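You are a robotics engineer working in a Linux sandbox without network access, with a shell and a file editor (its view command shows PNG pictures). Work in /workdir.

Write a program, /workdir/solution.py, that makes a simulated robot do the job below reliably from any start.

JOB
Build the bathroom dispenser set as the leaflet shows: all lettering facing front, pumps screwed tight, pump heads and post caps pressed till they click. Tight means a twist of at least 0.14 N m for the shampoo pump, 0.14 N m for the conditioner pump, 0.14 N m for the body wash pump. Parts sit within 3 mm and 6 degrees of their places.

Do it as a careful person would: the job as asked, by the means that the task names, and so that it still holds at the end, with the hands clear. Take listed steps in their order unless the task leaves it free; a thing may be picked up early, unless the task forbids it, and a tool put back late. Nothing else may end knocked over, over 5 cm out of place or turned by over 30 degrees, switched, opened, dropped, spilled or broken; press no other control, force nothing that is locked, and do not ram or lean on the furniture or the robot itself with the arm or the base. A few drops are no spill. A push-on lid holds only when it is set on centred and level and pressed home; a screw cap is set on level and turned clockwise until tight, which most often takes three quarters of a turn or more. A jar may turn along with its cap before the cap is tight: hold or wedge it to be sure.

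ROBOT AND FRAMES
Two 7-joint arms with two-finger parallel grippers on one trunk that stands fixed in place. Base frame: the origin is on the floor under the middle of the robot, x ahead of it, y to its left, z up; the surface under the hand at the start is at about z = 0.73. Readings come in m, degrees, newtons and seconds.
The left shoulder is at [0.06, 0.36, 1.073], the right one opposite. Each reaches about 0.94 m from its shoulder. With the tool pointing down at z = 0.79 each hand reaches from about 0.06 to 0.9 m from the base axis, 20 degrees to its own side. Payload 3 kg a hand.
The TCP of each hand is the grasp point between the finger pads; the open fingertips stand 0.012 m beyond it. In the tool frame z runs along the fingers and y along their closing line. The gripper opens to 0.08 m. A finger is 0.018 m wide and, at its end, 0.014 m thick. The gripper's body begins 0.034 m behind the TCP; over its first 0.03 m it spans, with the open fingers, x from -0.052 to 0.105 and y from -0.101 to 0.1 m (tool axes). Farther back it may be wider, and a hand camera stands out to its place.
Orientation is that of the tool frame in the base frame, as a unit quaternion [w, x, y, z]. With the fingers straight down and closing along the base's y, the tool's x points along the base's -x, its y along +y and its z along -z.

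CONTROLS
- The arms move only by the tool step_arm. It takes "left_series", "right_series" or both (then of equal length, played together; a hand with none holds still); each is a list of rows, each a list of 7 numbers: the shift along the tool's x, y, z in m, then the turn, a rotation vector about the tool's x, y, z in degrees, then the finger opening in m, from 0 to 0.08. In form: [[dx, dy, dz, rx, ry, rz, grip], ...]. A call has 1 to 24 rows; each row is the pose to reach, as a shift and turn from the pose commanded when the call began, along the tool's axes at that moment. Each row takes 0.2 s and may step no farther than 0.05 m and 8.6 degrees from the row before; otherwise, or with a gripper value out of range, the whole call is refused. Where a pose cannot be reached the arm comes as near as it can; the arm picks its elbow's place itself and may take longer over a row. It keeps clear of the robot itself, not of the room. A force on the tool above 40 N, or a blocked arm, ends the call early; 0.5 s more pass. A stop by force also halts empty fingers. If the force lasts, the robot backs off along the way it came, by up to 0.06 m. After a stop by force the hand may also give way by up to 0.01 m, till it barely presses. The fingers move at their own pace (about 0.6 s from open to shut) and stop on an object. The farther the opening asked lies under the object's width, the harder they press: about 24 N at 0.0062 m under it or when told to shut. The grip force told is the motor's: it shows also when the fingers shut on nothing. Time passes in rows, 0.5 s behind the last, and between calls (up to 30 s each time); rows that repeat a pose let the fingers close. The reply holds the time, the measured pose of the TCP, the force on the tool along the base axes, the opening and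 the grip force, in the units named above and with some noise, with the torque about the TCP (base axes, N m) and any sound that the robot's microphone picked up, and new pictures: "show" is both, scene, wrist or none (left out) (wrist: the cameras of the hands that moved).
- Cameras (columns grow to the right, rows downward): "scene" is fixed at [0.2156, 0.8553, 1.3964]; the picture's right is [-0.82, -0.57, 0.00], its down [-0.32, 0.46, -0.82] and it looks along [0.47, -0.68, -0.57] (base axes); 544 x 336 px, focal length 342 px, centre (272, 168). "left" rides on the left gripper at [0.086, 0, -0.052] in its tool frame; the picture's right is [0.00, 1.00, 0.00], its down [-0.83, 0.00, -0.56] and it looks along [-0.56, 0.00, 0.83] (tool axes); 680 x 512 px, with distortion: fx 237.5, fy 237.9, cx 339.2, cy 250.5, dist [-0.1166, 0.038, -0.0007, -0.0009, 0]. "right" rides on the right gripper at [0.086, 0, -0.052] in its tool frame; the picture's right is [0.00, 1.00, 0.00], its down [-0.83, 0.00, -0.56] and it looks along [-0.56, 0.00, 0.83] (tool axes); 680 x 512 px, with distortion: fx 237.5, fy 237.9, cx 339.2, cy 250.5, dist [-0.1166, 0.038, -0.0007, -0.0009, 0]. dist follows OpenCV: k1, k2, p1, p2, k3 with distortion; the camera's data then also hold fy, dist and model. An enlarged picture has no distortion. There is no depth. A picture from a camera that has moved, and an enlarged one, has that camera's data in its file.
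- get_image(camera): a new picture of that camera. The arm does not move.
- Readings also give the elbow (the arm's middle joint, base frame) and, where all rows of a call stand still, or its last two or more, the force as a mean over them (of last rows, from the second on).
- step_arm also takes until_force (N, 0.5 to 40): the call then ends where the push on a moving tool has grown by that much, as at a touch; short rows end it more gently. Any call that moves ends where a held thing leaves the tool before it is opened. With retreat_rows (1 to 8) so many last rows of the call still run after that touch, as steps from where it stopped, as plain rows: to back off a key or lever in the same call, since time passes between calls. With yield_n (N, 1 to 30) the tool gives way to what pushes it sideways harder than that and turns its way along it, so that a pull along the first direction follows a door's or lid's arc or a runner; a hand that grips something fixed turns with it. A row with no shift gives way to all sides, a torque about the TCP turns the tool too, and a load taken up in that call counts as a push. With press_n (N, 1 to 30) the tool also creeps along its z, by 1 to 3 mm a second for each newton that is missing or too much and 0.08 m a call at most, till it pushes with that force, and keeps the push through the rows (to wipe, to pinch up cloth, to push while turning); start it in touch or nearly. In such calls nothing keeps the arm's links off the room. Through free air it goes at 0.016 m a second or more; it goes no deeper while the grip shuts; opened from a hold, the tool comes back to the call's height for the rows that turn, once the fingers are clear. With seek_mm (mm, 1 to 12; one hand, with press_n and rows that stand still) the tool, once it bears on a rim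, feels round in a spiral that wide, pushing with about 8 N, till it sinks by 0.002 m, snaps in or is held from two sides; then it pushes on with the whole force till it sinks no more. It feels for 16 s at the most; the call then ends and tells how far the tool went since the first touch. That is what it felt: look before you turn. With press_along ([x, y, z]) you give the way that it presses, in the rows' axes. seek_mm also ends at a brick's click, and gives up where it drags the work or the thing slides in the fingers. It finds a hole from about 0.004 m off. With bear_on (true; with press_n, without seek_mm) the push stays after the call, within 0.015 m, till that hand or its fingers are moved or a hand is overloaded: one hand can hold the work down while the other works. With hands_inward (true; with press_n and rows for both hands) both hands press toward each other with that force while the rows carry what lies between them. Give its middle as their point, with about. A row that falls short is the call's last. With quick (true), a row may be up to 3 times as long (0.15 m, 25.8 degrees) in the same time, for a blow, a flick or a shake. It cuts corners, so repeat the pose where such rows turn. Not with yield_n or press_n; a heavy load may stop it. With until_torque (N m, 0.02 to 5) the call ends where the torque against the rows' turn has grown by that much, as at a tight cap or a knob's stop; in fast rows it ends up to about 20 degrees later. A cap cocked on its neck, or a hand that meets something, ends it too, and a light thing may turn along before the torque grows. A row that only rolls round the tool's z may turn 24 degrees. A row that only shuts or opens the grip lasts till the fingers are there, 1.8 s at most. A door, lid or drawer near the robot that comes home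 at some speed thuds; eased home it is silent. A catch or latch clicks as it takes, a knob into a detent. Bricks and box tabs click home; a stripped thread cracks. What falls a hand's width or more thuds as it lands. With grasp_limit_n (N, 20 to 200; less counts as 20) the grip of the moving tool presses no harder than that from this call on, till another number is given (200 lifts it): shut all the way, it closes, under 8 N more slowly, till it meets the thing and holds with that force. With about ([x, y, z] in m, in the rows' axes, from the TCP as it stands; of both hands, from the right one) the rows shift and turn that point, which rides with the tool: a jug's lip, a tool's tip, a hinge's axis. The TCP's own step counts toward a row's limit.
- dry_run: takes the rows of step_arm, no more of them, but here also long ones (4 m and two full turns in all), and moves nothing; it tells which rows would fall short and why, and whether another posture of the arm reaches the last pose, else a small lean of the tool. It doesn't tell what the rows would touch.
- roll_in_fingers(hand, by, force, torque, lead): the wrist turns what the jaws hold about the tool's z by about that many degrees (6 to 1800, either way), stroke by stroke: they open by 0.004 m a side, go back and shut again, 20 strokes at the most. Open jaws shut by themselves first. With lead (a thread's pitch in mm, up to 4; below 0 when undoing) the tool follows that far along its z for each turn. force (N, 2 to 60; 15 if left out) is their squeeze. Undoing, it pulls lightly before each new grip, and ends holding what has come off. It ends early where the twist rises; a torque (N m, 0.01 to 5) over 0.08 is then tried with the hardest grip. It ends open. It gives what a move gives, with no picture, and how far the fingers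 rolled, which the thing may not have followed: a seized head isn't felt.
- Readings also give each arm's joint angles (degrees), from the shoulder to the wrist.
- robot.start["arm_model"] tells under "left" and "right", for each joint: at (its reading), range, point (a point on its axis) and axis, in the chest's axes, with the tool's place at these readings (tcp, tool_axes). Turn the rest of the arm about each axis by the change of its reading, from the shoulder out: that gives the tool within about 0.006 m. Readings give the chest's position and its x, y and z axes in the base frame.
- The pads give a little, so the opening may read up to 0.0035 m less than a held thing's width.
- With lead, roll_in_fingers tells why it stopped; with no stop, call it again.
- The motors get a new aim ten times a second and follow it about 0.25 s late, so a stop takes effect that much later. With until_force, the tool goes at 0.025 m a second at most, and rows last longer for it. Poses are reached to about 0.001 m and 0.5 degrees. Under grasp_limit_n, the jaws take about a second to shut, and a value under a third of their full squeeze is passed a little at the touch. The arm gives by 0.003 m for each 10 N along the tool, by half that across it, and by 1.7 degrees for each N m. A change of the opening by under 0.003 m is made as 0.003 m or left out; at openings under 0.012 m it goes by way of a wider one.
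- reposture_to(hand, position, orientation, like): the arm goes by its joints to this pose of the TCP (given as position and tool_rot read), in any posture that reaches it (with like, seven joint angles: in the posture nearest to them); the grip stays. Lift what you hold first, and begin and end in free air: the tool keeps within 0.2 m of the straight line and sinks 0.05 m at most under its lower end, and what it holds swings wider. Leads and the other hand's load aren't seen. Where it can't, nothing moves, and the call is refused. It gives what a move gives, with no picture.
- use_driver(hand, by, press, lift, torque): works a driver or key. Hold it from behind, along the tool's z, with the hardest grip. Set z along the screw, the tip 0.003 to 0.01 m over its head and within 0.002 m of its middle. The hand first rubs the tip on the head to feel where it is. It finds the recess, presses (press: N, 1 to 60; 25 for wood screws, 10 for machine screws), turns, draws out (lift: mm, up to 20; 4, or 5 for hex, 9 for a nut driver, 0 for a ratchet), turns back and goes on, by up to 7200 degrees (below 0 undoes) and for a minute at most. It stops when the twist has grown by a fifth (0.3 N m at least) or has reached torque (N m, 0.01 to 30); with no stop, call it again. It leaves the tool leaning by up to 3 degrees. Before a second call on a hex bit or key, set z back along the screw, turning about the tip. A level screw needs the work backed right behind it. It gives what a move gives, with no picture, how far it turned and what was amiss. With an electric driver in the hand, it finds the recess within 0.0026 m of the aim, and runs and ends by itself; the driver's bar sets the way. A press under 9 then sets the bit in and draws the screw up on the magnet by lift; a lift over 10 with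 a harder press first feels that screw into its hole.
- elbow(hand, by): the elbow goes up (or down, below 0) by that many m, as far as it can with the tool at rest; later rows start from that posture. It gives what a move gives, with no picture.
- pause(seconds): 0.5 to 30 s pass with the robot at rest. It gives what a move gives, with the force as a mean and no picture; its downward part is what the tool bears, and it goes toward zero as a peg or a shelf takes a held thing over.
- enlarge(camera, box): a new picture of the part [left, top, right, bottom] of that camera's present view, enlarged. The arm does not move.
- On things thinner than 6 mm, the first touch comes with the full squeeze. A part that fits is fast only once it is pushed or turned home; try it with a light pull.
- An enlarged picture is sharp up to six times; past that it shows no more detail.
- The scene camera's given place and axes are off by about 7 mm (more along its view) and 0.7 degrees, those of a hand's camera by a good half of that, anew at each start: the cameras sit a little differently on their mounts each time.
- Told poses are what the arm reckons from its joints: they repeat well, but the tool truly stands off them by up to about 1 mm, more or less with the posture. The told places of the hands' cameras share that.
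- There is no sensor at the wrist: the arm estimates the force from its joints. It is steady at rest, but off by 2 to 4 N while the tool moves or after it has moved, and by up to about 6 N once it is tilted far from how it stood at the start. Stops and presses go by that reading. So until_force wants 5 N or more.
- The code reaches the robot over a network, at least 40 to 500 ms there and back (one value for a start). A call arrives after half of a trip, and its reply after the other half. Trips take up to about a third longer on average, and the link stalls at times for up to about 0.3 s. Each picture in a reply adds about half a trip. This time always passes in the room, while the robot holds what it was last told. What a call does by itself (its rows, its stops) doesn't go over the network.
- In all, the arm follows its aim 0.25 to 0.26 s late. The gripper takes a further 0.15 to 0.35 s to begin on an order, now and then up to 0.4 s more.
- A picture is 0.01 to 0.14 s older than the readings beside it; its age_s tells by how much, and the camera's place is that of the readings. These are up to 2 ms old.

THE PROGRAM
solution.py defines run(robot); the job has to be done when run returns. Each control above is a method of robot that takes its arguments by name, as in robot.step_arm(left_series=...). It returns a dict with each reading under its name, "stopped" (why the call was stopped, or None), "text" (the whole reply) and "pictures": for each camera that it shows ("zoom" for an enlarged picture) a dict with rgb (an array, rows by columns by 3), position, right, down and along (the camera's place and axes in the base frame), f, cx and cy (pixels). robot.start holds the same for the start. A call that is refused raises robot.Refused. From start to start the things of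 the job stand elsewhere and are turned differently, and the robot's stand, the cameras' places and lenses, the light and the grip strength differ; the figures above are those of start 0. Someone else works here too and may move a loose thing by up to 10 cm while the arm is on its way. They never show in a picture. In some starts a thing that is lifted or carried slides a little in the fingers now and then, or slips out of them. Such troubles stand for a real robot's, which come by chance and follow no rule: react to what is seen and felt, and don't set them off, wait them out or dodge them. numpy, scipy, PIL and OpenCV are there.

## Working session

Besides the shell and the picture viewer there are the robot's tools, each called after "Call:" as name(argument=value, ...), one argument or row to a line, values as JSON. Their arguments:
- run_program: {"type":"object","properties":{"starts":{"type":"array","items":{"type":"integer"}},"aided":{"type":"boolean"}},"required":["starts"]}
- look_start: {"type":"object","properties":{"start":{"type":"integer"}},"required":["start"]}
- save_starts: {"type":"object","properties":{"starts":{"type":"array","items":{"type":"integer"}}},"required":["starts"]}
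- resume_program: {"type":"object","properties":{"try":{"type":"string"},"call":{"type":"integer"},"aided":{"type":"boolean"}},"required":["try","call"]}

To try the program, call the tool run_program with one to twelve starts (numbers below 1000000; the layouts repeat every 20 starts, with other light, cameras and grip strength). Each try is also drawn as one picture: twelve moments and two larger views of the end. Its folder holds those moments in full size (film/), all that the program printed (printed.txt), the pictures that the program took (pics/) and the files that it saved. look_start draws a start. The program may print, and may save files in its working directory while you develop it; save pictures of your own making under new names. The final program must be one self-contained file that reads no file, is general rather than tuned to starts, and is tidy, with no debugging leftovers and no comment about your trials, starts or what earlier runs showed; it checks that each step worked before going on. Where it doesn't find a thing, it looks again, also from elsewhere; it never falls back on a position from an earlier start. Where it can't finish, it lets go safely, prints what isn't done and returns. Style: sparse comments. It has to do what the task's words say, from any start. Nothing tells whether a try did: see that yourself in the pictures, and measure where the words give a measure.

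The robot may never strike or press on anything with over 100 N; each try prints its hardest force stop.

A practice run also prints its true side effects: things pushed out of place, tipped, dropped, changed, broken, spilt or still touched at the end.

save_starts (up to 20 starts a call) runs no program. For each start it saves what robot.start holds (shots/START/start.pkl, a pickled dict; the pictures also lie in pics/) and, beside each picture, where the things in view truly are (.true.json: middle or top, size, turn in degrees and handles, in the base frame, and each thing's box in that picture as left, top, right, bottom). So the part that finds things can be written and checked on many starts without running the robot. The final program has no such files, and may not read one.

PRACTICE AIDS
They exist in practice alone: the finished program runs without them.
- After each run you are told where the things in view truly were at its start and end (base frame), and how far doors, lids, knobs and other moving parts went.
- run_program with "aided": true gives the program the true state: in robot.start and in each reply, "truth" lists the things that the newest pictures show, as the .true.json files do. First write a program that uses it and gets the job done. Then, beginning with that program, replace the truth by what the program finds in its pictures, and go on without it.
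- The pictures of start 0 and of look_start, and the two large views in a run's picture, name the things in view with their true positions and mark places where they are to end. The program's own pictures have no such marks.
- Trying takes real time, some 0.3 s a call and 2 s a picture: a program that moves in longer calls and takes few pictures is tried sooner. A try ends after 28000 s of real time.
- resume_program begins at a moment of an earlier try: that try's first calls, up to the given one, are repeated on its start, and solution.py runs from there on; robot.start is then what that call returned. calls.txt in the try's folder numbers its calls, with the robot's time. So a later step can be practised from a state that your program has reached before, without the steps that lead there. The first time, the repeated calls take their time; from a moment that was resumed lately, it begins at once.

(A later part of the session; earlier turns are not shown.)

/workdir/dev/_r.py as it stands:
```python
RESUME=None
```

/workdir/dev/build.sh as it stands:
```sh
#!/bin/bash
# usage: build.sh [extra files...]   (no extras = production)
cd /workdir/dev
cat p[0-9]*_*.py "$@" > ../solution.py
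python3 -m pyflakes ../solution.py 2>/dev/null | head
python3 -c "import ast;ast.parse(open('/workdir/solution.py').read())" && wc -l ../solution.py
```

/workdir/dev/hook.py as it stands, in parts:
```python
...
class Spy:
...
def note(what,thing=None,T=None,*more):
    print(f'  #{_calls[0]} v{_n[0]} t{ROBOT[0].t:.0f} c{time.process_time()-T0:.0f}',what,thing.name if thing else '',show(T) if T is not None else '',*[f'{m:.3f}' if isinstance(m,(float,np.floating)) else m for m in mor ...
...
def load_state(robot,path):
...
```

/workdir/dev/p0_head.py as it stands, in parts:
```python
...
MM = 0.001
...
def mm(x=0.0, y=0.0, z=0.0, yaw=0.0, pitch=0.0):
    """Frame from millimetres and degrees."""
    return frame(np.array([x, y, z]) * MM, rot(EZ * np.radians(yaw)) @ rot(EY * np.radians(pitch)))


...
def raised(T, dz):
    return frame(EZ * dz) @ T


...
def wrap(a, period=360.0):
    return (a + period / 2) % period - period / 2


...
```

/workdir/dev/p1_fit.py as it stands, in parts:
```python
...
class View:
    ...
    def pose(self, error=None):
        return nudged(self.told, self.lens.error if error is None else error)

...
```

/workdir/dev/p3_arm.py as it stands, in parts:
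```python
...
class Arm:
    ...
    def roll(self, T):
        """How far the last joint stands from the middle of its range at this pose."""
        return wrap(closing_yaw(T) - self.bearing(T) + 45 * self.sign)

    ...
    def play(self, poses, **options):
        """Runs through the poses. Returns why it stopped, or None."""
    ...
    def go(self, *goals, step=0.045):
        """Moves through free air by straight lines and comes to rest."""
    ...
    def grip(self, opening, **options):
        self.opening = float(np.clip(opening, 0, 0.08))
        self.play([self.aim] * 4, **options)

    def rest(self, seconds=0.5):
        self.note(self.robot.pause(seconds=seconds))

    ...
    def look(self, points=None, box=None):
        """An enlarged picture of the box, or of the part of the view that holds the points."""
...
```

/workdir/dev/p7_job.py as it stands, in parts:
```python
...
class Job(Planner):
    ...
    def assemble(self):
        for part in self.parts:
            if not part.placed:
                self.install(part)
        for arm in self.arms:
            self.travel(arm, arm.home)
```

```bash
cd /workdir; cat dev/p7_job.py dev/hook.py dev/x10.py dev/b.sh dev/_r.py
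```

```text
# ---------------------------------------------------------------- the job

class Job(Planner):
    def slide(self, arm, goal, force=8):
        """Goes slowly to goal. Returns whether it was stopped by a touch."""
        stopped = arm.play(arm.line(arm.aim, goal, 0.005, eased=False) + [goal], until_force=force)
        note('slid', None, None, f'{apart(arm.pose, goal)[0] / MM:.1f} left', np.round(arm.force, 1))
        return stopped

    def pick(self, part, goal):
        """Takes the part up with a grasp that suits goal. Returns the way chosen."""
        way = self.choose(part, part.pose, goal)
        if way.arm is None:
            raise Trouble(f'the {part.name} is out of reach')
        arm, part.pose = way.arm, way.start
        note('pick', part, part.pose, arm.side, way.cost, show(way.grasp.pose), round(arm.roll(part.pose @ way.grasp.pose)))
        arm.opening = way.grasp.width + OPEN_TO_TAKE
        self.travel(arm, arm.hover(part.pose @ way.grasp.pose))
        self.locate(arm, part)
        tool = part.pose @ way.grasp.pose
        arm.go(tool @ frame(-0.022 * EZ))
        if self.slide(arm, tool):
            raise Trouble(f'the fingers met something on the way to the {part.name}')
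        arm.grip(0)
        note('gripped', None, None, arm.width * 1000, arm.squeeze)
        if not -0.004 < arm.width - way.grasp.width < 0.002:
            raise Trouble(f'the {part.name} was not gripped')
        arm.load, arm.held = part, inv(arm.pose) @ part.pose
        arm.go(raised(arm.aim, part.draw * MM))
        return way

    def let_go(self, arm):
        part, arm.load = arm.load, None
        part.pose = arm.pose @ arm.held
        arm.grip(arm.width + OPEN_TO_LEAVE + MM)
        arm.go(arm.hover(arm.aim))

    def check_hold(self, arm):
        T, share = self.sight(arm, arm.load, (1e-3, 1e-3, 1e-3, 0.01, 0.01, 0.03), 0)
        D = inv(arm.pose @ arm.held) @ T
        note('hold', None, None, show(D))
        arm.held = inv(arm.pose) @ T

    def shift(self, part, goal):
        """Sets the part down elsewhere on the table."""
        way = self.pick(part, goal)
        arm, tool = way.arm, way.goal @ way.grasp.pose
        self.travel(arm, raised(tool, 0.015))
        arm.go(tool, step=0.01)
        self.let_go(arm)
        part.pose = way.goal
        self.locate(arm, part)

    def set_up_stand(self):
        aside, spot = self.bottles_in_the_way()
        for bottle in aside:
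            self.find_front(bottle)
            self.shift(bottle, self.stopover(bottle, spot @ bottle.goal, (spot, self.stand.pose)))
        if spot is not self.stand.pose:
            self.shift(self.stand, spot)

    def aim_at(self, arm, part, over):
        """Goes to the pose over the part's place, looking at the part, the stand and what takes the part."""
        balls, solids = arm.balls(), self.solids()
        beside = [arm.within_reach(frame(self.stand.pose[:3, :3] @ (0, way * part.aside * MM, up)) @ over)
                  for up in (0.0, 0.04, 0.09) for way in (-1, 1)]
        free = [T for T in beside if part.aside and self.gaps(balls, T, solids).min() > 0.012]
        self.travel(arm, (free + [over])[0])
        self.check_hold(arm)
        T, share = self.sight(arm, self.stand, (2e-3, 2e-3, 1e-3, 0, 0, 0.01), 0)
        self.move_stand(T)
        if part.host:
            part.host.pose, share = self.sight(arm, part.host, (1e-3, 1e-3, 0, 0, 0, 0), 0)

    def install(self, part):
        self.find_front(part)
        if part.patch and self.choose(part, part.pose, self.place_of(part)).cost > 2:
            self.shift(part, self.stopover(part, self.place_of(part)))
        way = self.pick(part, self.place_of(part))
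        arm, spin = way.arm, mm(yaw=yaw_of(way.goal) - yaw_of(self.place_of(part)))
        self.aim_at(arm, part, raised(way.goal, (part.depth + 14) * MM) @ inv(arm.held))
        seat = self.place_of(part) @ spin @ inv(arm.held)
        if part.aside:
            self.move(arm, raised(seat, (part.depth + 14) * MM))
        arm.go(raised(seat, (part.depth + 3) * MM))
        self.slide(arm, seat)
        self.fasten(arm, part, seat)
        self.let_go(arm)
        part.pose, part.placed = self.place_of(part) @ mm(z=-part.drop), True
        T, share = self.sight(arm, part, (2e-3, 2e-3, 2e-3, 0, 0, 0.05), 0)
        note('placed', part, inv(self.stand.pose) @ T, share)

    def fasten(self, arm, part, seat):
        def tell(w):
            note(w, None, None, f'{(arm.pose[2, 3] - seat[2, 3]) / MM:.1f} over, aim {(arm.aim[2, 3] - seat[2, 3]) / MM:.1f}', np.round(arm.force, 1), np.round(arm.torque, 3), arm.width)
        if isinstance(part, (Cap, Head)):
            for _ in range(8):
                arm.play([raised(arm.aim, -0.0025)] * 3)
                tell('pressed')
                if arm.force[2] > 30:
                    break
            arm.play([raised(arm.pose, 0.0)] * 4)
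            tell('eased')
        if isinstance(part, Pump):
            arm.rest()
            tell('on')
            arm.note(self.robot.roll_in_fingers(hand=arm.side, by=720, force=20, torque=0.2, lead=3))
            arm.resync()
            arm.opening = arm.width
            tell('rolled')
            print(arm.reply['text'])

    def build(self):
        self.survey()
        self.take_stock([self.pump_rack, self.stand])
        for arm in self.arms[::-1]:
            self.calibrate(arm)
        self.take_stock([t for t in self.things if t is not self.stand])
        self.set_up_stand()
        self.assemble()

    def assemble(self):
        for part in self.parts:
            if not part.placed:
                self.install(part)
        for arm in self.arms:
            self.travel(arm, arm.home)

# ---- dev hooks
import pickle, time, os
_n=[0]; _calls=[0]; TAG=['']; TRUTH={}; ROBOT=[None]; T0=time.process_time()
_look=Arm.look
def _look2(self,*a,**k):
    v=_look(self,*a,**k); _n[0]+=1
    v.name=f'v{_n[0]:03d}'
    pickle.dump(dict(pic=dict(v.pic_raw,rgb=None),tcp=v.tool[:3,3],opening=v.opening,mount=self.lens.mount,error=self.lens.error.copy(),table=self.lens.table,side=self.side,tag=TAG[0],call=_calls[0],joints=self.joints),open(v.name+'.pkl','wb'))
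    return v
Arm.look=_look2
_vi=View.__init__
def _vi2(self,pic,*a,**k):
    _vi(self,pic,*a,**k); self.pic_raw={k:v for k,v in pic.items() if k!='rgb'}
View.__init__=_vi2
class Spy:
    def __init__(s,r): s.r=r; s.start=r.start; s.Refused=r.Refused; s.t=0; s.took(r.start); ROBOT[0]=s
    def took(s,r):
        s.t=r.get('time_s',s.t)
        if r.get('truth'):
            new=r['truth']; s.seen=new
            for t in new: TRUTH[t['name']]=t
    def __getattr__(s,n):
        f=getattr(s.r,n)
        def g(**k):
            r=f(**k); _calls[0]+=1; s.took(r)
            extra={a:b for a,b in r.items() if a not in('text','pictures','truth','time_s','stopped') and not a.startswith(('left_','right_','chest')) and 'joints allow' not in a}
            if n!='enlarge' and (r.get('stopped') or extra or n not in('step_arm','pause')): print(f'      #{_calls[0]} {n}',{a:b for a,b in k.items() if 'series' not in a and n!='reposture_to'},'stopped:',r.get('stopped'),extra)
            return r
        return g
def show(T): return f"({T[0,3]*1000:.1f} {T[1,3]*1000:.1f} {T[2,3]*1000:.1f} y{yaw_of(T):.1f} t{tilt_of(T):.1f})"
def true_of(thing,T):
    name={'stand':'dispenser stand'}.get(thing.name,'post cap' if 'cap' in thing.name else thing.name)
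    c=[t for t in ROBOT[0].__dict__.get('seen',[]) if t['name']==name]
    if not c: return ''
    m=apply(T,thing.shape.bounds[0]*(1,1,1)); t=min(c,key=lambda t:np.linalg.norm(np.array(t['centre'])-m))
    if name.endswith('head'): m=apply(T,np.array([0,-.0119,.0102]))
    d=(m-t['centre'])*1000
    return f" | err {d[0]:.1f} {d[1]:.1f} {d[2]:.1f} y{wrap(yaw_of(T)-t['yaw'],thing.outline or 1e-6):.1f} truetilt {t['tilt']}"
def note(what,thing=None,T=None,*more):
    print(f'  #{_calls[0]} v{_n[0]} t{ROBOT[0].t:.0f} c{time.process_time()-T0:.0f}',what,thing.name if thing else '',show(T) if T is not None else '',*[f'{m:.3f}' if isinstance(m,(float,np.floating)) else m for m in more],true_of(thing,T) if T is not None and what in('sight','found') or what.startswith('cal') else '',flush=True)
def save_state(J,tag):
    S=dict(things={t.name:(t.pose,t.placed,t.fronts) for t in J.things},top={k:getattr(J,k) for k in('table','table_size','leaflet','level')},
      arms=[({k:v for k,v in a.__dict__.items() if k not in('robot','reply','lens','fingers','load')},a.lens.__dict__,a.load and a.load.name) for a in J.arms],call=_calls[0])
    pickle.dump(S,open(f'state_{_calls[0]}.pkl','wb')); print(f'== state {_calls[0]} {tag}')
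def load_state(robot,path):
    S=pickle.load(open(path,'rb')); arms=[]
    for d,l,load in S['arms']:
        a=Arm.__new__(Arm); a.__dict__.update(d); a.robot=robot; a.lens=Lens(l['mount']); a.lens.__dict__.update(l); a.fingers=True; a.load=load; arms.append(a)
    it=iter(arms); init=Arm.__init__; new=Arm.__new__
    G=globals(); real=G['Arm']; G['Arm']=lambda r,s:next(it)
    J=Job(robot); G['Arm']=real
    for t in J.things: t.pose,t.placed,t.fronts=S['things'][t.name]
    for a in arms: a.load=next((t for t in J.things if t.name==a.load),None)
    J.__dict__.update(S['top']); J.furnish(); _calls[0]=S['call']
    return J
_install=Job.install
def _install2(self,part):
    save_state(self,'before '+part.name); return _install(self,part)
Job.install=_install2
def run(robot):
    robot=Spy(robot)
    if RESUME: load_state(robot,RESUME).assemble()
    else: Job(robot).build()
#!/bin/bash
# dev build; optional: run-prefix call [main file]
cd /workdir/dev
if [ -n "$1" ]; then echo "RESUME='$(ls -d /workdir/runs/$1*|head -1)/state_$2.pkl'" > _r.py; else echo "RESUME=None" > _r.py; fi
./build.sh hook.py _r.py ${3:-x10.py}
RESUME=None
```

```bash
cd /workdir; cut -c1-220 runs/015_start19/printed.txt | head -175
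```

```text
  #27 v13 t57 c8 calibrated left stand (607.8 29.1 730.6 y-82.9 t0.0) 0.862 [ 1.4 -0.4 -6.3  6.5 -4.6 -3.4]  | err 0.8 -0.9 0.1 y0.1 truetilt 0
  #36 v16 t81 c9 calibrated right stand (607.2 29.6 729.8 y-82.9 t0.0) 0.870 [-1.6 -3.6  8.9  4.  -9.2 -0. ]  | err 0.2 -0.4 -0.7 y0.1 truetilt 0
  #36 v16 t81 c20 face shampoo bottle (682.7 201.6 729.8 y6.1 t0.0) 0.009 375.039 
  #36 v16 t81 c20 face shampoo bottle (682.7 201.6 729.8 y-173.9 t0.0) 0.013 440.869 
  #36 v16 t81 c20 face shampoo bottle (682.7 201.6 729.8 y-83.9 t0.0) 0.013 390.492 
  #36 v16 t81 c20 face conditioner bottle (763.4 485.9 729.8 y-114.6 t0.0) 0.006 341.541 
  #36 v16 t81 c20 face conditioner bottle (763.4 485.9 729.8 y-24.6 t0.0) 0.010 558.519 
  #36 v16 t81 c20 face body wash bottle (735.5 19.0 729.8 y-49.4 t0.0) 0.006 356.194 
  #36 v16 t81 c20 face body wash bottle (735.5 19.0 729.8 y-139.4 t0.0) 0.097 515.990 
  #36 v16 t81 c22 spot stand (607.2 29.6 729.8 y-82.9 t0.0) -0.034 0.030 0.000 0.000 
== state 36 before shampoo bottle
  #36 v16 t81 c23 pick shampoo bottle (682.7 201.6 729.8 y96.1 t0.0) left 0.546 (0.0 0.0 92.5 y180.0 t180.0) 155 
  #41 v17 t110 c24 sight shampoo bottle (682.1 202.8 730.2 y95.2 t0.0) 0.864  | err 0.1 -0.2 1.0 y0.2 truetilt 0
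  #43 v17 t115 c24 slid   0.3 left [-0.3 -0.9  0. ] 
  #44 v17 t117 c24 gripped   47.600 41.000 
  #49 v18 t130 c24 sight shampoo bottle (555.2 86.4 779.2 y-83.3 t0.2) 0.781  | err 0.3 -0.4 1.1 y-0.3 truetilt 0
  #49 v18 t130 c24 hold   (-0.7 -0.4 0.4 y-0.4 t0.2) 
  #50 v19 t130 c24 sight stand (607.8 29.0 730.8 y-82.9 t0.0) 0.752  | err 0.8 -1.0 0.3 y0.1 truetilt 0
  #53 v19 t138 c24 slid   0.3 left [ 1.  -0.7  0. ] 
  #56 v20 t141 c24 sight shampoo bottle (615.6 92.3 743.0 y-82.9 t0.0) 0.856  | err 0.6 -0.7 1.8 y-0.9 truetilt 0
  #56 v20 t141 c24 placed shampoo bottle (-61.9 15.5 12.2 y0.1 t0.0) 0.856 
== state 56 before conditioner bottle
  #58 v21 t147 c25 sight conditioner bottle (762.1 485.5 730.1 y64.3 t0.0) 0.758  | err 0.1 -0.5 0.9 y-0.7 truetilt 0
  #58 v21 t147 c25 face conditioner bottle (762.1 485.5 730.1 y64.3 t0.0) 0.010 985.623 
  #58 v21 t147 c29 pick conditioner bottle (762.1 485.5 730.1 y154.3 t0.0) left 0.080 (0.0 0.0 92.5 y-0.0 t180.0) 9 
  #61 v22 t158 c29 sight conditioner bottle (764.3 485.2 730.2 y155.0 t0.0) 0.759  | err 2.3 -0.8 1.0 y-0.0 truetilt 0
  #63 v22 t163 c29 slid   0.5 left [ 0.1 -0.5  0.1] 
  #64 v22 t165 c29 gripped   47.600 40.700 
  #70 v23 t176 c30 sight conditioner bottle (720.0 479.7 730.0 y-149.7 t0.0) 0.781  | err 2.0 0.7 0.9 y0.3 truetilt 0
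  #70 v23 t176 c30 pick conditioner bottle (720.0 479.7 730.0 y-149.7 t0.0) left 0.186 (0.0 0.0 92.5 y180.0 t180.0) -115 
  #73 v24 t186 c30 sight conditioner bottle (717.8 478.1 730.1 y-149.7 t0.0) 0.829  | err -0.2 -0.9 0.9 y0.3 truetilt 0
  #75 v24 t190 c30 slid   0.6 left [ 0.1 -1.   0.6] 
  #76 v24 t192 c30 gripped   47.600 40.800 
  #80 v25 t201 c31 sight conditioner bottle (565.2 25.2 780.2 y-83.3 t0.1) 0.814  | err 0.1 -0.7 2.1 y-0.3 truetilt 0
  #80 v25 t201 c31 hold   (-1.1 0.4 0.8 y-0.4 t0.3) 
  #81 v26 t201 c31 sight stand (607.4 29.1 731.3 y-83.0 t0.0) 0.882  | err 0.4 -0.9 0.8 y0.0 truetilt 0
  #84 v26 t209 c31 slid   0.6 left [ 0.9 -0.6  0. ] 
  #87 v27 t213 c32 sight conditioner bottle (623.7 30.9 742.8 y-82.8 t0.0) 0.814  | err 0.7 -1.1 1.7 y0.2 truetilt 0
  #87 v27 t213 c32 placed conditioner bottle (0.2 16.4 11.6 y0.2 t0.0) 0.814 
== state 87 before body wash bottle
  #87 v27 t213 c32 pick body wash bottle (735.5 19.0 729.8 y-139.4 t0.0) left 0.187 (0.0 0.0 92.5 y180.0 t180.0) -68 
  #89 v28 t219 c33 sight body wash bottle (735.8 18.6 729.9 y-140.2 t0.0) 0.582  | err 0.8 -1.4 0.8 y-1.2 truetilt 0
  #91 v28 t223 c33 slid   0.5 left [-0.5 -0.3  0.5] 
  #92 v28 t225 c33 gripped   47.500 41.000 
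  #96 v29 t234 c33 sight body wash bottle (572.2 -38.0 781.5 y-82.8 t0.2) 0.701  | err 0.2 -1.2 2.4 y-0.8 truetilt 0
  #96 v29 t234 c33 hold   (-0.1 0.3 0.9 y0.1 t0.2) 
  #97 v30 t234 c34 sight stand (607.3 29.2 731.4 y-83.0 t0.0) 0.856  | err 0.3 -0.8 0.9 y-0.0 truetilt 0
  #100 v30 t241 c34 slid   0.5 left [ 0.5  0.  -0.7] 
  #103 v31 t245 c34 sight body wash bottle (631.4 -30.2 742.9 y-83.5 t0.0) 0.723  | err 0.4 -1.2 1.8 y-0.5 truetilt 0
  #103 v31 t245 c34 placed body wash bottle (61.8 16.7 11.5 y-0.5 t0.0) 0.723 
== state 103 before lock bar
  #103 v31 t245 c34 pick lock bar (614.5 375.9 741.8 y-82.0 t0.0) left 0.013 (0.0 0.0 11.0 y180.0 t180.0) -39 
  #106 v32 t252 c35 sight lock bar (614.5 375.3 741.9 y-82.1 t0.0) 0.859  | err 0.5 -0.7 -0.1 y-0.1 truetilt 0
  #108 v32 t256 c35 slid   1.0 left [-0.3 -0.5 -0.3] 
  #109 v32 t258 c35 gripped   39.600 41.300 
  #113 v33 t267 c35 sight lock bar (514.7 17.9 879.8 y-82.9 t0.1) 0.774  | err -0.3 -1.1 -0.2 y0.1 truetilt 0
  #113 v33 t267 c35 hold   (0.1 0.3 -0.0 y0.1 t0.1) 
  #114 v34 t267 c35 sight stand (607.4 28.9 731.2 y-83.0 t0.0) 0.868  | err 0.4 -1.1 0.7 y0.0 truetilt 0
  #117 v34 t276 c36 slid   0.8 left [-0.5 -0.2  0.7] 
  #120 v35 t279 c36 sight lock bar (623.7 31.0 838.8 y-82.8 t0.0) 0.804  | err 0.7 -1.0 -0.2 y0.2 truetilt 0
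  #120 v35 t279 c36 placed lock bar (-0.1 16.5 107.5 y0.2 t0.0) 0.804 
== state 120 before left post cap
  #120 v35 t279 c36 pick left post cap (546.3 -127.8 729.8 y-2.4 t0.0) right 0.000 (0.0 0.0 16.0 y180.0 t180.0) -73 
  #125 v36 t293 c36 sight left post cap (546.2 -127.4 729.7 y-2.4 t0.0) 0.808  | err 0.2 -0.4 0.2 y-0.0 truetilt 0
  #127 v36 t297 c37 slid   0.3 left [-1.5 -0.2 -0.7] 
  #128 v36 t299 c37 gripped   16.800 41.300 
  #132 v37 t307 c37 sight left post cap (611.2 136.7 874.0 y-3.0 t0.2) 0.818  | err 1.2 -0.3 -0.5 y-0.0 truetilt 0
  #132 v37 t307 c37 hold   (0.4 0.3 0.2 y0.0 t0.1) 
  #133 v38 t307 c37 sight stand (607.0 29.8 730.9 y-82.9 t0.0) 0.830  | err 0.0 -0.2 0.5 y0.1 truetilt 0
  #135 v38 t311 c37 slid   0.6 left [ 0.1  0.3 -0.3] 
  #136 v38 t312 c37 pressed   0.1 over, aim -2.5 [-0.8 -0.5  3.8] [-0.1  -0.04  0.13] 0.017 
  #137 v38 t314 c37 pressed   0.0 over, aim -5.0 [-0.2 -0.2  6.6] [-0.09 -0.04  0.13] 0.017 
      #138 step_arm {} stopped: None {'heard': 'snap'}
  #138 v38 t315 c37 pressed   -1.1 over, aim -7.5 [-0.5 -1.3 10.4] [-0.18  0.08  0.04] 0.017 
  #139 v38 t316 c37 pressed   -1.0 over, aim -10.0 [-2.3 -2.6 14.8] [-0.14  0.06  0.02] 0.017 
  #140 v38 t318 c37 pressed   -1.0 over, aim -12.5 [-4.7 -4.7 20.2] [-0.15  0.05  0.02] 0.017 
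  #141 v38 t319 c37 pressed   -1.1 over, aim -15.0 [-5.5 -5.5 23.3] [-0.21  0.14  0.03] 0.017 
  #142 v38 t320 c37 pressed   -1.2 over, aim -17.5 [-7.9 -7.6 28.6] [-0.21  0.13  0.02] 0.017 
  #143 v38 t322 c37 pressed   -1.5 over, aim -20.0 [-9.  -8.9 31.7] [-0.2   0.12  0.02] 0.017 
  #144 v38 t323 c37 eased   -1.5 over, aim -1.5 [-0.1  0.2 -0.5] [0.11 0.02 0.08] 0.017 
  #147 v39 t327 c37 sight left post cap (610.3 137.1 847.2 y-82.9 t0.0) 0.811  | err 0.3 0.1 -0.3 y-0.0 truetilt 0
  #147 v39 t327 c37 placed left post cap (-106.1 16.5 116.3 y-0.0 t0.0) 0.811 
== state 147 before right post cap
  #147 v39 t327 c37 pick right post cap (503.0 -89.7 729.8 y-1.8 t0.0) right 0.000 (0.0 0.0 16.0 y180.0 t180.0) -78 
  #149 v40 t331 c38 sight right post cap (503.2 -89.8 729.7 y-1.8 t0.0) 0.837  | err 0.2 -0.8 0.2 y0.0 truetilt 0
  #151 v40 t336 c38 slid   0.5 left [ 0.5 -1.1  0.3] 
  #152 v40 t337 c38 gripped   17.000 41.100 
  #155 v41 t342 c38 sight right post cap (636.9 -72.7 873.4 y-2.8 t0.1) 0.763  | err 0.9 0.3 -0.1 y-0.0 truetilt 0
  #155 v41 t342 c38 hold   (0.5 0.2 0.3 y0.0 t0.1) 
  #156 v42 t342 c38 sight stand (607.3 29.7 730.2 y-82.9 t0.0) 0.894  | err 0.3 -0.3 -0.3 y0.1 truetilt 0
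      #158 step_arm {'until_force': 8} stopped: stopped in row 4 (right hand): the force on the tool changed by as much as was asked; the commanded pose now lies on the row's line, as far along as the tool got {'stopped 
  #158 v42 t346 c38 slid   1.3 left [-0.3  0.8 -0.5] 
  #159 v42 t348 c38 pressed   1.0 over, aim -1.3 [-1.   0.5  4.8] [-0.07  0.14  0.  ] 0.017 
  #160 v42 t349 c38 pressed   0.9 over, aim -3.8 [-1.4  0.3  8.6] [-0.05  0.07  0.  ] 0.017 
      #161 step_arm {} stopped: None {'heard': 'snap'}
  #161 v42 t350 c38 pressed   0.3 over, aim -6.3 [-3.2 -1.4 11. ] [-0.01  0.02  0.08] 0.017 
  #162 v42 t352 c38 pressed   0.3 over, aim -8.8 [-7.1 -3.7 17.3] [0.   0.07 0.09] 0.017 
  #163 v42 t353 c38 pressed   0.2 over, aim -11.3 [-9.5 -4.8 23.1] [0.   0.07 0.08] 0.017 
  #164 v42 t354 c38 pressed   0.2 over, aim -13.8 [-10.9  -5.7  27.1] [0.   0.1  0.09] 0.017 
  #165 v42 t356 c38 pressed   0.1 over, aim -16.3 [-9.8 -4.7 30.3] [0.   0.08 0.07] 0.017 
  #166 v42 t357 c38 eased   0.1 over, aim 0.1 [-0.3 -0.2 -0.2] [ 0.16 -0.07  0.13] 0.017 
  #169 v43 t361 c38 sight right post cap (636.7 -73.2 846.9 y-82.9 t0.0) 0.877  | err 0.7 -0.2 -0.6 y-0.0 truetilt 0
  #169 v43 t361 c38 placed right post cap (105.7 16.5 116.8 y-0.0 t0.0) 0.877 
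== state 169 before shampoo pump
  #169 v43 t361 c38 pick shampoo pump (745.4 -178.4 829.8 y-0.5 t0.0) right 0.010 (0.0 0.0 15.0 y180.0 t180.0) -60 
  #171 v44 t364 c39 sight shampoo pump (746.1 -178.2 829.8 y-0.5 t0.0) 0.768  | err 0.1 -0.2 -0.5 y-0.0 truetilt 0
  #173 v44 t368 c39 slid   0.6 left [ 0.  -0.9 -0.6] 
  #174 v44 t370 c39 gripped   30.600 41.000 
  #178 v45 t379 c40 sight shampoo pump (616.6 93.7 961.8 y36.7 t0.2) 0.768  | err 0.7 -0.3 -0.5 y0.0 truetilt 0
  #178 v45 t379 c40 hold   (0.5 0.2 0.2 y0.0 t0.2) 
  #179 v46 t379 c40 sight stand (607.0 29.4 730.2 y-82.9 t0.0) 0.909  | err 0.0 -0.6 -0.3 y0.1 truetilt 0
  #180 v47 t379 c40 sight shampoo bottle (615.0 92.8 742.2 y-82.9 t0.0) 0.786  | err 0.0 -0.2 1.0 y-0.9 truetilt 0
      #182 step_arm {'until_force': 8} stopped: stopped in row 21 (right hand): the force on the tool changed by as much as was asked; the commanded pose now lies on the row's line, as far along as the tool got {'stopped
  #182 v47 t387 c40 slid   6.7 left [-0.7  0.8 -0.4] 
  #183 v47 t388 c40 on   6.7 over, aim 6.6 [0.7 0.8 0. ] [ 0.14 -0.07 -0.11] 0.030 
      #184 roll_in_fingers {'hand': 'right', 'by': 720, 'force': 20, 'torque': 0.2, 'lead': 3} stopped: it has come off its thread and is still held {'heard': 'pop', 'fingers rolled': 120.0, 'strokes': 3}
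  #184 v47 t409 c40 rolled   8.2 over, aim 8.2 [-1.8  0.1 -0.5] [-0.22 -0.21 -0.05] 0.030 
time_s: 408.8
left_position: [0.4803, 0.4501, 1.0898]
left_tool_rot: [0.001, 0.003, 1.0, -0.001]
left_wrist_force: [0.9, -1.2, -1.8]
left_torque: [0.1, 0.07, 0.02]
left_gripper_width: 0.0486
left_gripper_force: 0.1
left_joint angles: [-6.1, -21.4, -5.6, 138.3, -2.2, 63.0, -10.6]
left_elbow: [0.0203, 0.3639, 1.3969]
right_position: [0.6217, 0.0915, 0.873]
right_tool_rot: [-0.005, 0.076, 0.997, 0.003]
right_wrist_force: [-1.8, 0.1, -0.5]
right_torque: [-0.22, -0.21, -0.05]
right_gripper_width: 0.0305
right_gripper_force: 17.7
right_joint angles: [52.1, 44.9, -17.4, 83.4, 15.8, 54.3, 38.9]
right_elbow: [0.2509, -0.1548, 1.2409]
chest position: [0.0, 0.0001, 1.073]
chest axes: [[1.0, 0.0, 0.0], [0.0, 1.0, 0.0], [0.0, 0.0, 1.0]]
heard: pop
fingers rolled: 120.0
strokes: 3
stopped: it has come off its thread and is still held
  #187 v48 t412 c40 sight shampoo pump (614.7 94.2 850.1 y-82.9 t0.0) 0.302  | err 3.7 -1.8 -7.2 y0.0 truetilt 0
  #187 v48 t412 c40 placed shampoo pump (-63.3 15.6 119.9 y-0.0 t0.0) 0.302 
== state 187 before conditioner pump
  #187 v48 t412 c40 pick conditioner pump (734.8 -235.7 829.8 y-0.5 t0.0) right 0.010 (0.0 0.0 15.0 y180.0 t180.0) -56 
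  #189 v49 t417 c40 sight conditioner pump (735.6 -235.2 829.8 y-0.5 t0.0) 0.867  | err 0.6 -0.2 -0.6 y-0.0 truetilt 0
  #191 v49 t421 c40 slid   0.4 left [-0.6 -0.3  1. ] 
  #192 v49 t423 c40 gripped   30.600 40.300 
  #195 v50 t431 c41 sight conditioner pump (623.2 31.6 962.4 y-2.9 t0.1) 0.841  | err 1.2 -0.4 -0.9 y0.0 truetilt 0
  #195 v50 t431 c41 hold   (0.2 0.1 0.1 y-0.0 t0.1) 
  #196 v51 t431 c41 sight stand (606.9 29.1 730.2 y-82.8 t0.0) 0.255  | err 23.9 -9.9 -0.3 y19.2 truetilt 0
  #197 v52 t431 c41 sight conditioner bottle (622.7 31.2 742.2 y-82.8 t0.0) 0.019  | err 24.7 -3.8 1.0 y19.2 truetilt 0
      #199 step_arm {'until_force': 8} stopped: stopped in row 9 (right hand): the force on the tool changed by as much as was asked; the commanded pose now lies on the row's line, as far along as the tool got {'stopped 
  #199 v52 t436 c41 slid   71.1 left [ 0.2 -1.4 -0.3] 
  #200 v52 t437 c41 on   71.2 over, aim 71.0 [ 0.4 -0.4  0.2] [-0.24 -0.1   0.14] 0.031 
      #201 roll_in_fingers {'hand': 'right', 'by': 720, 'force': 20, 'torque': 0.2, 'lead': 3} stopped: the grip shut on nothing {'heard': 'thud', 'fingers rolled': 90.0, 'strokes': 2}
  #201 v52 t460 c41 rolled   67.9 over, aim 67.9 [-0.4  0.3 -0.3] [-0.15 -0.04 -0.07] 0.000 
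time_s: 460.0
left_position: [0.4803, 0.4501, 1.0898]
left_tool_rot: [0.001, 0.003, 1.0, -0.001]
left_wrist_force: [0.2, -0.9, -1.1]
left_mean force: [0.15, -0.91, -1.15]
left_torque: [0.19, 0.12, 0.21]
left_gripper_width: 0.0486
left_gripper_force: 0.0
left_joint angles: [-6.1, -21.4, -5.6, 138.3, -2.2, 63.0, -10.6]
left_elbow: [0.0203, 0.3639, 1.3969]
right_position: [0.6226, 0.0313, 0.9328]
right_tool_rot: [0.002, -0.688, 0.725, -0.001]
right_wrist_force: [-0.4, 0.3, -0.3]
right_mean force: [-0.35, 0.34, -0.36]
right_torque: [-0.15, -0.04, -0.07]
right_gripper_width: 0.0
right_gripper_force: 31.9
right_joint angles: [31.7, 31.9, 3.6, 94.0, -2.4, 54.0, -50.8]
right_elbow: [0.2587, -0.231, 1.2981]
```

```bash
cd /workdir; ls runs/015_start19 runs/015_start19/film; cat runs/015_start19/calls.txt | sed -n 178,190p | cut -c1-250
```

```text
runs/015_start19:
calls.txt
film
film.png
pics
printed.txt
solution.py
state_103.pkl
state_120.pkl
state_147.pkl
state_169.pkl
state_187.pkl
state_204.pkl
state_223.pkl
state_249.pkl
state_36.pkl
state_56.pkl
state_87.pkl
v001.pkl
v002.pkl
v003.pkl
v004.pkl
v005.pkl
v006.pkl
v007.pkl
v008.pkl
v009.pkl
v010.pkl
v011.pkl
v012.pkl
v013.pkl
v014.pkl
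v015.pkl
v016.pkl
v017.pkl
v018.pkl
v019.pkl
v020.pkl
v021.pkl
v022.pkl
v023.pkl
v024.pkl
v025.pkl
v026.pkl
v027.pkl
v028.pkl
v029.pkl
v030.pkl
v031.pkl
v032.pkl
v033.pkl
v034.pkl
v035.pkl
v036.pkl
v037.pkl
v038.pkl
v039.pkl
v040.pkl
v041.pkl
v042.pkl
v043.pkl
v044.pkl
v045.pkl
v046.pkl
v047.pkl
v048.pkl
v049.pkl
v050.pkl
v051.pkl
v052.pkl
v053.pkl
v054.pkl
v055.pkl
v056.pkl
v057.pkl
v058.pkl
v059.pkl
v060.pkl
v061.pkl
v062.pkl
v063.pkl

runs/015_start19/film:
00_0s.png
01_27s.png
02_52s.png
03_101s.png
04_130s.png
05_156s.png
06_199s.png
07_238s.png
08_300s.png
09_372s.png
10_460s.png
11_569s.png
178 379.1 s enlarge
179 379.5 s enlarge
180 379.9 s enlarge
181 381.7 s step_arm
182 386.8 s step_arm
183 388.0 s pause
184 408.8 s roll_in_fingers
185 410.8 s step_arm
186 412.5 s step_arm
187 412.7 s enlarge
188 417.1 s step_arm
189 417.3 s enlarge
190 419.3 s step_arm
```

View /workdir/runs/015_start19/film.png

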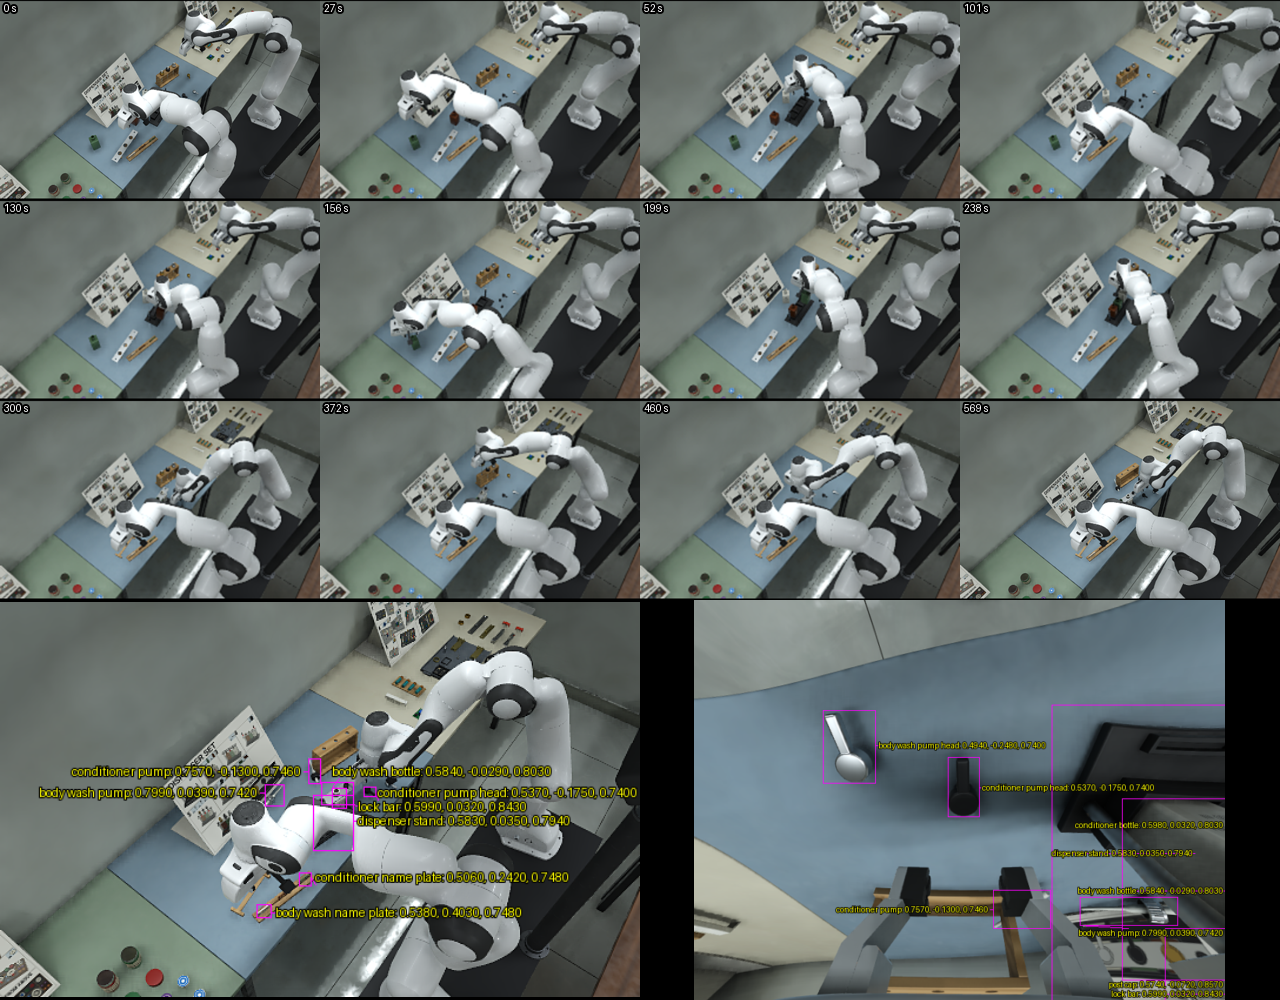

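```bash
cd /workdir; cat dev/sh.py; cat dev/dv.py; cd dev; python sh.py 015 44 45 47 48 
```

```text
from dv import *
run=sys.argv[1]; run=glob.glob(f'/workdir/runs/{run}*')[0]; nums=[int(a) for a in sys.argv[2:]]
V=views(run,nums=nums,shared=False); k=1 if len(V)<=4 else .7 if len(V)<=9 else .55
sheet('a',[draw(v,scale=k) for v in V],2 if len(V)<=4 else 3 if len(V)<=9 else 4,labels=[v.num for v in V])
import pickle,glob,os,sys,json,time
for f in sorted(glob.glob('/workdir/dev/p[0-9]*_*.py')): exec(compile(open(f).read(),f,'exec'))
from PIL import Image
def rundir(n): return n if isinstance(n,str) else glob.glob(f'/workdir/runs/{n:03d}_*')[0]
def views(run,tag=None,shared=True,nums=None):
    run=rundir(run); out=[]; lenses={}
    pngs=sorted(glob.glob(run+'/pics/*_zoom.png'),key=lambda f:int(os.path.basename(f).split('_')[0]))
    fs=sorted(glob.glob(run+'/v[0-9]*.pkl'),key=lambda f:int(os.path.basename(f)[1:-4]))
    pngs=pngs[len(pngs)-len(fs):]
    for k,(f,png) in enumerate(zip(fs,pngs)):
        if nums and k+1 not in nums: continue
        d=pickle.load(open(f,'rb'))
        if tag and not any(d['tag'].startswith(t) for t in ([tag] if isinstance(tag,str) else tag)): continue
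        L=lenses.setdefault(d['side'],Lens(d['mount'])) if shared else Lens(d['mount'])
        L.error=d['error']
        v=View(dict(d['pic'],rgb=np.array(Image.open(png).convert('RGB'))),L,d['tcp'],d['opening']); v.d=d; v.tag=d['tag']; v.side=d['side']; v.num=k+1
        out.append(v)
    return out
def truth(start):
    T={}
    for c in ['scene','left','right']:
        for t in json.load(open(f'/workdir/shots/{start%20}/pics/000_{c}.true.json'))['things']:
            T[(t['name'],tuple(t['centre']))]=t
    return list(T.values())
def draw(view,items=(),scale=1,others=()):
    im=cv2.resize(view.rgb,None,fx=scale,fy=scale,interpolation=cv2.INTER_CUBIC if scale>1 else cv2.INTER_AREA)
    im=(255*(im/255.)**0.8).astype(np.uint8)
    for shape,T in items:
        Q,uv,n,w=view.edges(shape,T,others)
        for p in uv: cv2.circle(im,tuple(np.round(((p+.5)*scale-.5)*16).astype(int)),11,(255,0,0),-1,cv2.LINE_AA,4)
    return im
def sheet(name,ims,cols=2,rot=True,labels=None):
    h=max(i.shape[0] for i in ims);w=max(i.shape[1] for i in ims)
    M=np.zeros((-(-len(ims)//cols)*h,cols*w,3),np.uint8)
    for k,i in enumerate(ims):
        M[k//cols*h:k//cols*h+i.shape[0],k%cols*w:k%cols*w+i.shape[1]]=i[::-1,::-1] if rot else i
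        if labels: cv2.putText(M,str(labels[k]),(k%cols*w+3,k//cols*h+14),0,.45,(255,255,0),1,cv2.LINE_AA)
    Image.fromarray(M).save(f'/workdir/pics/{name}.png')
def show(T): return f"({T[0,3]*1000:.2f} {T[1,3]*1000:.2f} {T[2,3]*1000:.2f} yaw {yaw_of(T):.2f} tilt {tilt_of(T):.2f})"
def dims(make,par,sets,names=None,iters=6,reach=0.8,verbose=True,free=(1,1,0,0,0,1)):
    from scipy.spatial import cKDTree
    par=dict(par); names=names or list(par)
    for it in range(iters):
        sh=make(**par); rows=[];Js=[];Ws=[]
        shs={k:make(**{**par,k:par[k]+1e-3}) for k in names}
        for S in sets:
            S[0],q=fit(sh,S[0],S[1],free,(reach,reach)); T=S[0]
            for v in S[1]:
                Q,uv,n,w=v.edges(sh,T)
                if not len(Q): continue
                px=max(1.5,reach*MM*v.scale(T[:3,3])); off,tr=find_edges(v,uv,n,px); J=[]
                for k in names:
                    Q2,uv2,_,_=v.edges(shs[k],T)
                    d,i=cKDTree(Q2).query(Q); uv2=np.where(d[:,None]<1e-5,uv2[i],uv)
                    J.append(((uv2-uv)*n).sum(1)/1e-3)
                Js.append(np.array(J).T);rows.append(off);Ws.append(np.c_[w*tr,np.full(len(w),px*.4)])
        J=np.vstack(Js);e=np.concatenate(rows);W0=np.vstack(Ws);d=np.zeros(len(names))
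        for _ in range(8):
            W=W0[:,0]/(1+((e-J@d)/W0[:,1])**2)**2
            d=np.linalg.solve(J.T@(J*W[:,None])+0.3*np.eye(len(d)),J.T@(W*e))
        for k,x in zip(names,d): par[k]+=x
    if verbose: print({k:round(float(v),2) for k,v in par.items()},'rms',np.sqrt((W*(e-J@d)**2).sum()/W.sum()).round(3))
    return par
def tpose(start,name,k=0):
    t=[t for t in truth(start) if t['name']==name][k]; c=np.array(t['centre'])*1000; z=t['foot_top_z'][0]*1000
    T=mm(c[0],c[1],z,t['yaw'])
    if name.endswith('head'): T=T@mm(0,12,0)
    if name.endswith('pump'): T=T@mm(0,0,84)
    return T
def calib(V,side,T0,use=('stand','survey','far'),fingers=True,verbose=True):
    vs=[v for v in V if v.side==side]; lens=vs[0].lens; lens.error=np.zeros(6)
    S=[]
    fv=[v for v in vs if v.tag=='fingers'][0]
    if fingers:
        if fv.opening is not None: fv.gap=fv.opening; fv.opening=None
        S.append(Sight(finger_edges(fv.gap),fv.tool,[fv],np.zeros(6)))
    st=Sight(STAND,T0,[v for v in vs if v.tag in use],(1,1,.003,0,0,1))
    refine(S+[st],(7,6,5,4,3,2.5,2,1.5,1.2,.8,.6,.6),lens)
    if verbose: print(side,np.round(lens.error*1000,2),show(st.pose),[round(s.share,2) for s in S+[st]])
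    return st.pose
def defaults(f):
    import inspect
    return {k:v.default for k,v in inspect.signature(f).parameters.items()}
NAMES=('shampoo','conditioner','body wash')
def tworld(s):
    W={'stand':(STAND,tpose(s,'dispenser stand')),'bar':(BAR,tpose(s,'lock bar'))}
    for i,n in enumerate(NAMES):
        W[f'bottle{i}']=(BOTTLE,tpose(s,n+' bottle')); W[f'pump{i}']=(PUMP,tpose(s,n+' pump')); W[f'head{i}']=(HEAD,tpose(s,n+' pump head')); W[f'plate{i}']=(PLATE,tpose(s,n+' name plate'))
    for k in (0,1): W[f'cap{k}']=(CAP,tpose(s,'post cap',k))
    W['prack']=(PUMP_RACK,W['pump1'][1]@mm(z=-100)); W['nrack']=(PLATE_RACK,W['plate0'][1]@mm(z=-4))
    return W
def survey_runs():
    CAL=pickle.load(open('/workdir/dev/CAL.pkl','rb'))
    for run in sorted(glob.glob('/workdir/runs/01[01]_*')):
        s=int(run.split('start')[1]); V=views(run)
        for v in V: v.lens.error=CAL[s,v.side]['error']
        yield s,V
```

View /workdir/pics/a.png

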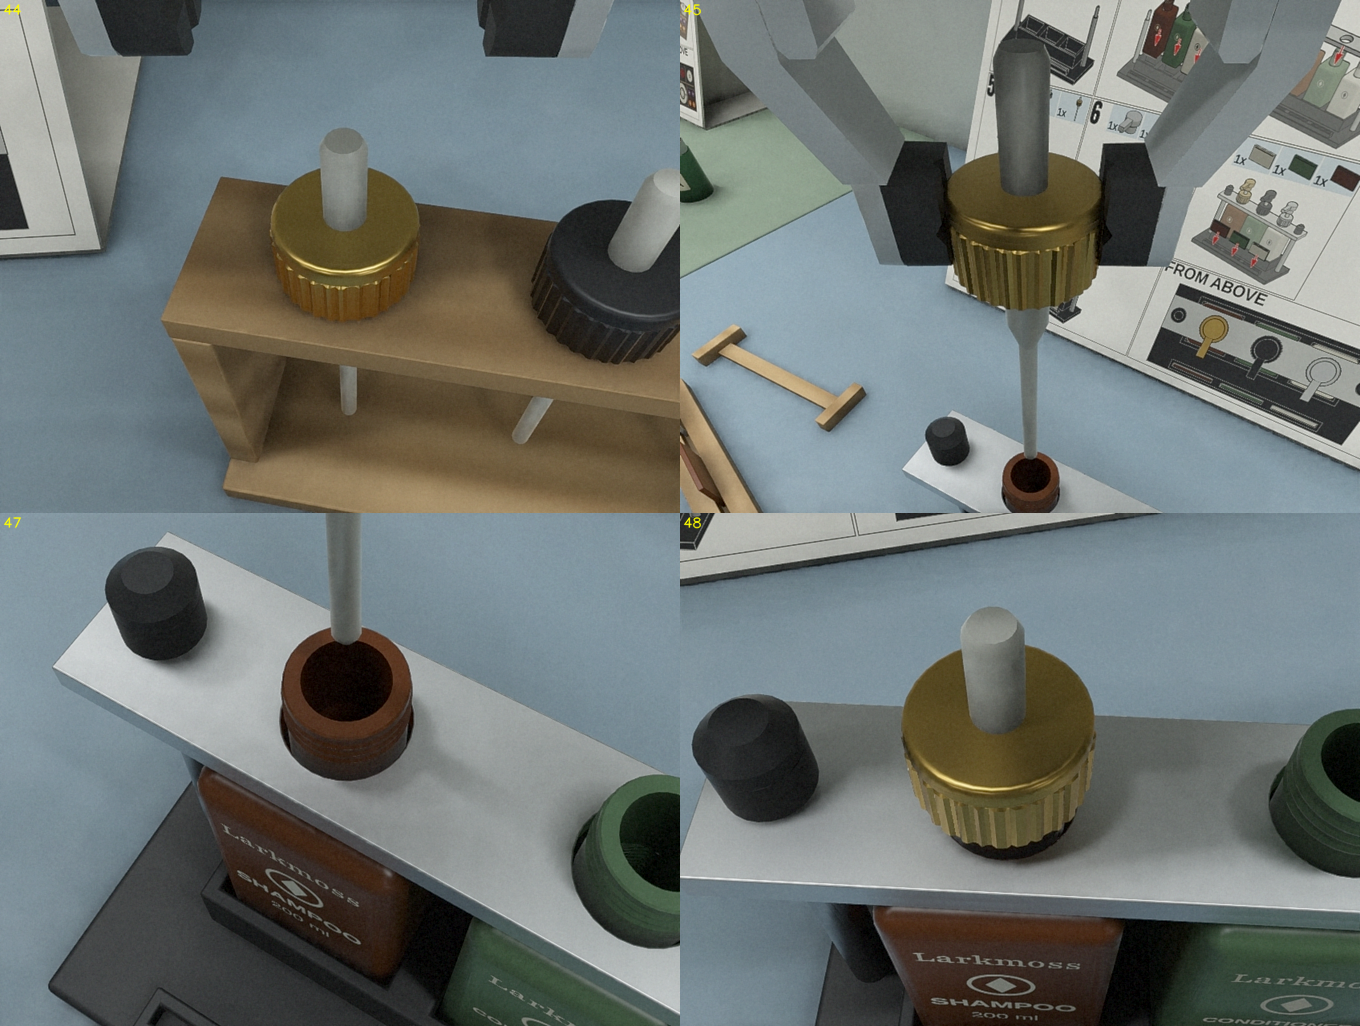

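```bash
cd /workdir/dev; cat > x11.py <<'EOF'
_fasten=Job.fasten
def pump_truth(arm):
    arm.look(box=[200,200,480,410])
    t=[t for t in ROBOT[0].seen if t['name']=='shampoo pump' or t['name']=='shampoo bottle' or t['name']=='dispenser stand']
    return [(t['name'][-5:],t['centre'],t['yaw'],t['tilt']) for t in t]
def fasten(self,arm,part,seat):
    def tell(w):
        note(w,None,None,f'{(arm.pose[2,3]-seat[2,3])/MM:.1f} over',round(arm.roll(arm.pose)),np.round(arm.force,1),np.round(arm.torque,3),arm.width,pump_truth(arm))
    tell('on')
    print(ROBOT[0].seen)
    for stroke in range(3):
        while abs(arm.roll(arm.aim@mm(yaw=30))-arm.roll(arm.aim))<40 and abs(arm.roll(arm.aim@mm(yaw=30)))<150:
            st=arm.play([arm.aim@mm(yaw=a) for a in (5,10,15,20,25,30,30,30)],press_n=5,until_torque=0.25)
            tell('turned')
            if st: 
                print(arm.reply['text']); arm.rest(); tell('rest'); raise SystemExit
        arm.grip(0.037); tell('open')
        T=arm.aim; D=wrap(arm.roll(T@mm(yaw=10))-arm.roll(T))/10
        back=T@mm(yaw=-abs(arm.roll(T))-140)
        arm.go(raised(T,0.02),raised(back,0.02),back)
        arm.grip(0); tell('regrip')
Job.fasten=fasten
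def run(robot):
    robot=Spy(robot)
    try: load_state(robot,RESUME).assemble()
    except SystemExit: pass
EOF
./b.sh 015 169 x11.py
```

```text
1553 ../solution.py
```

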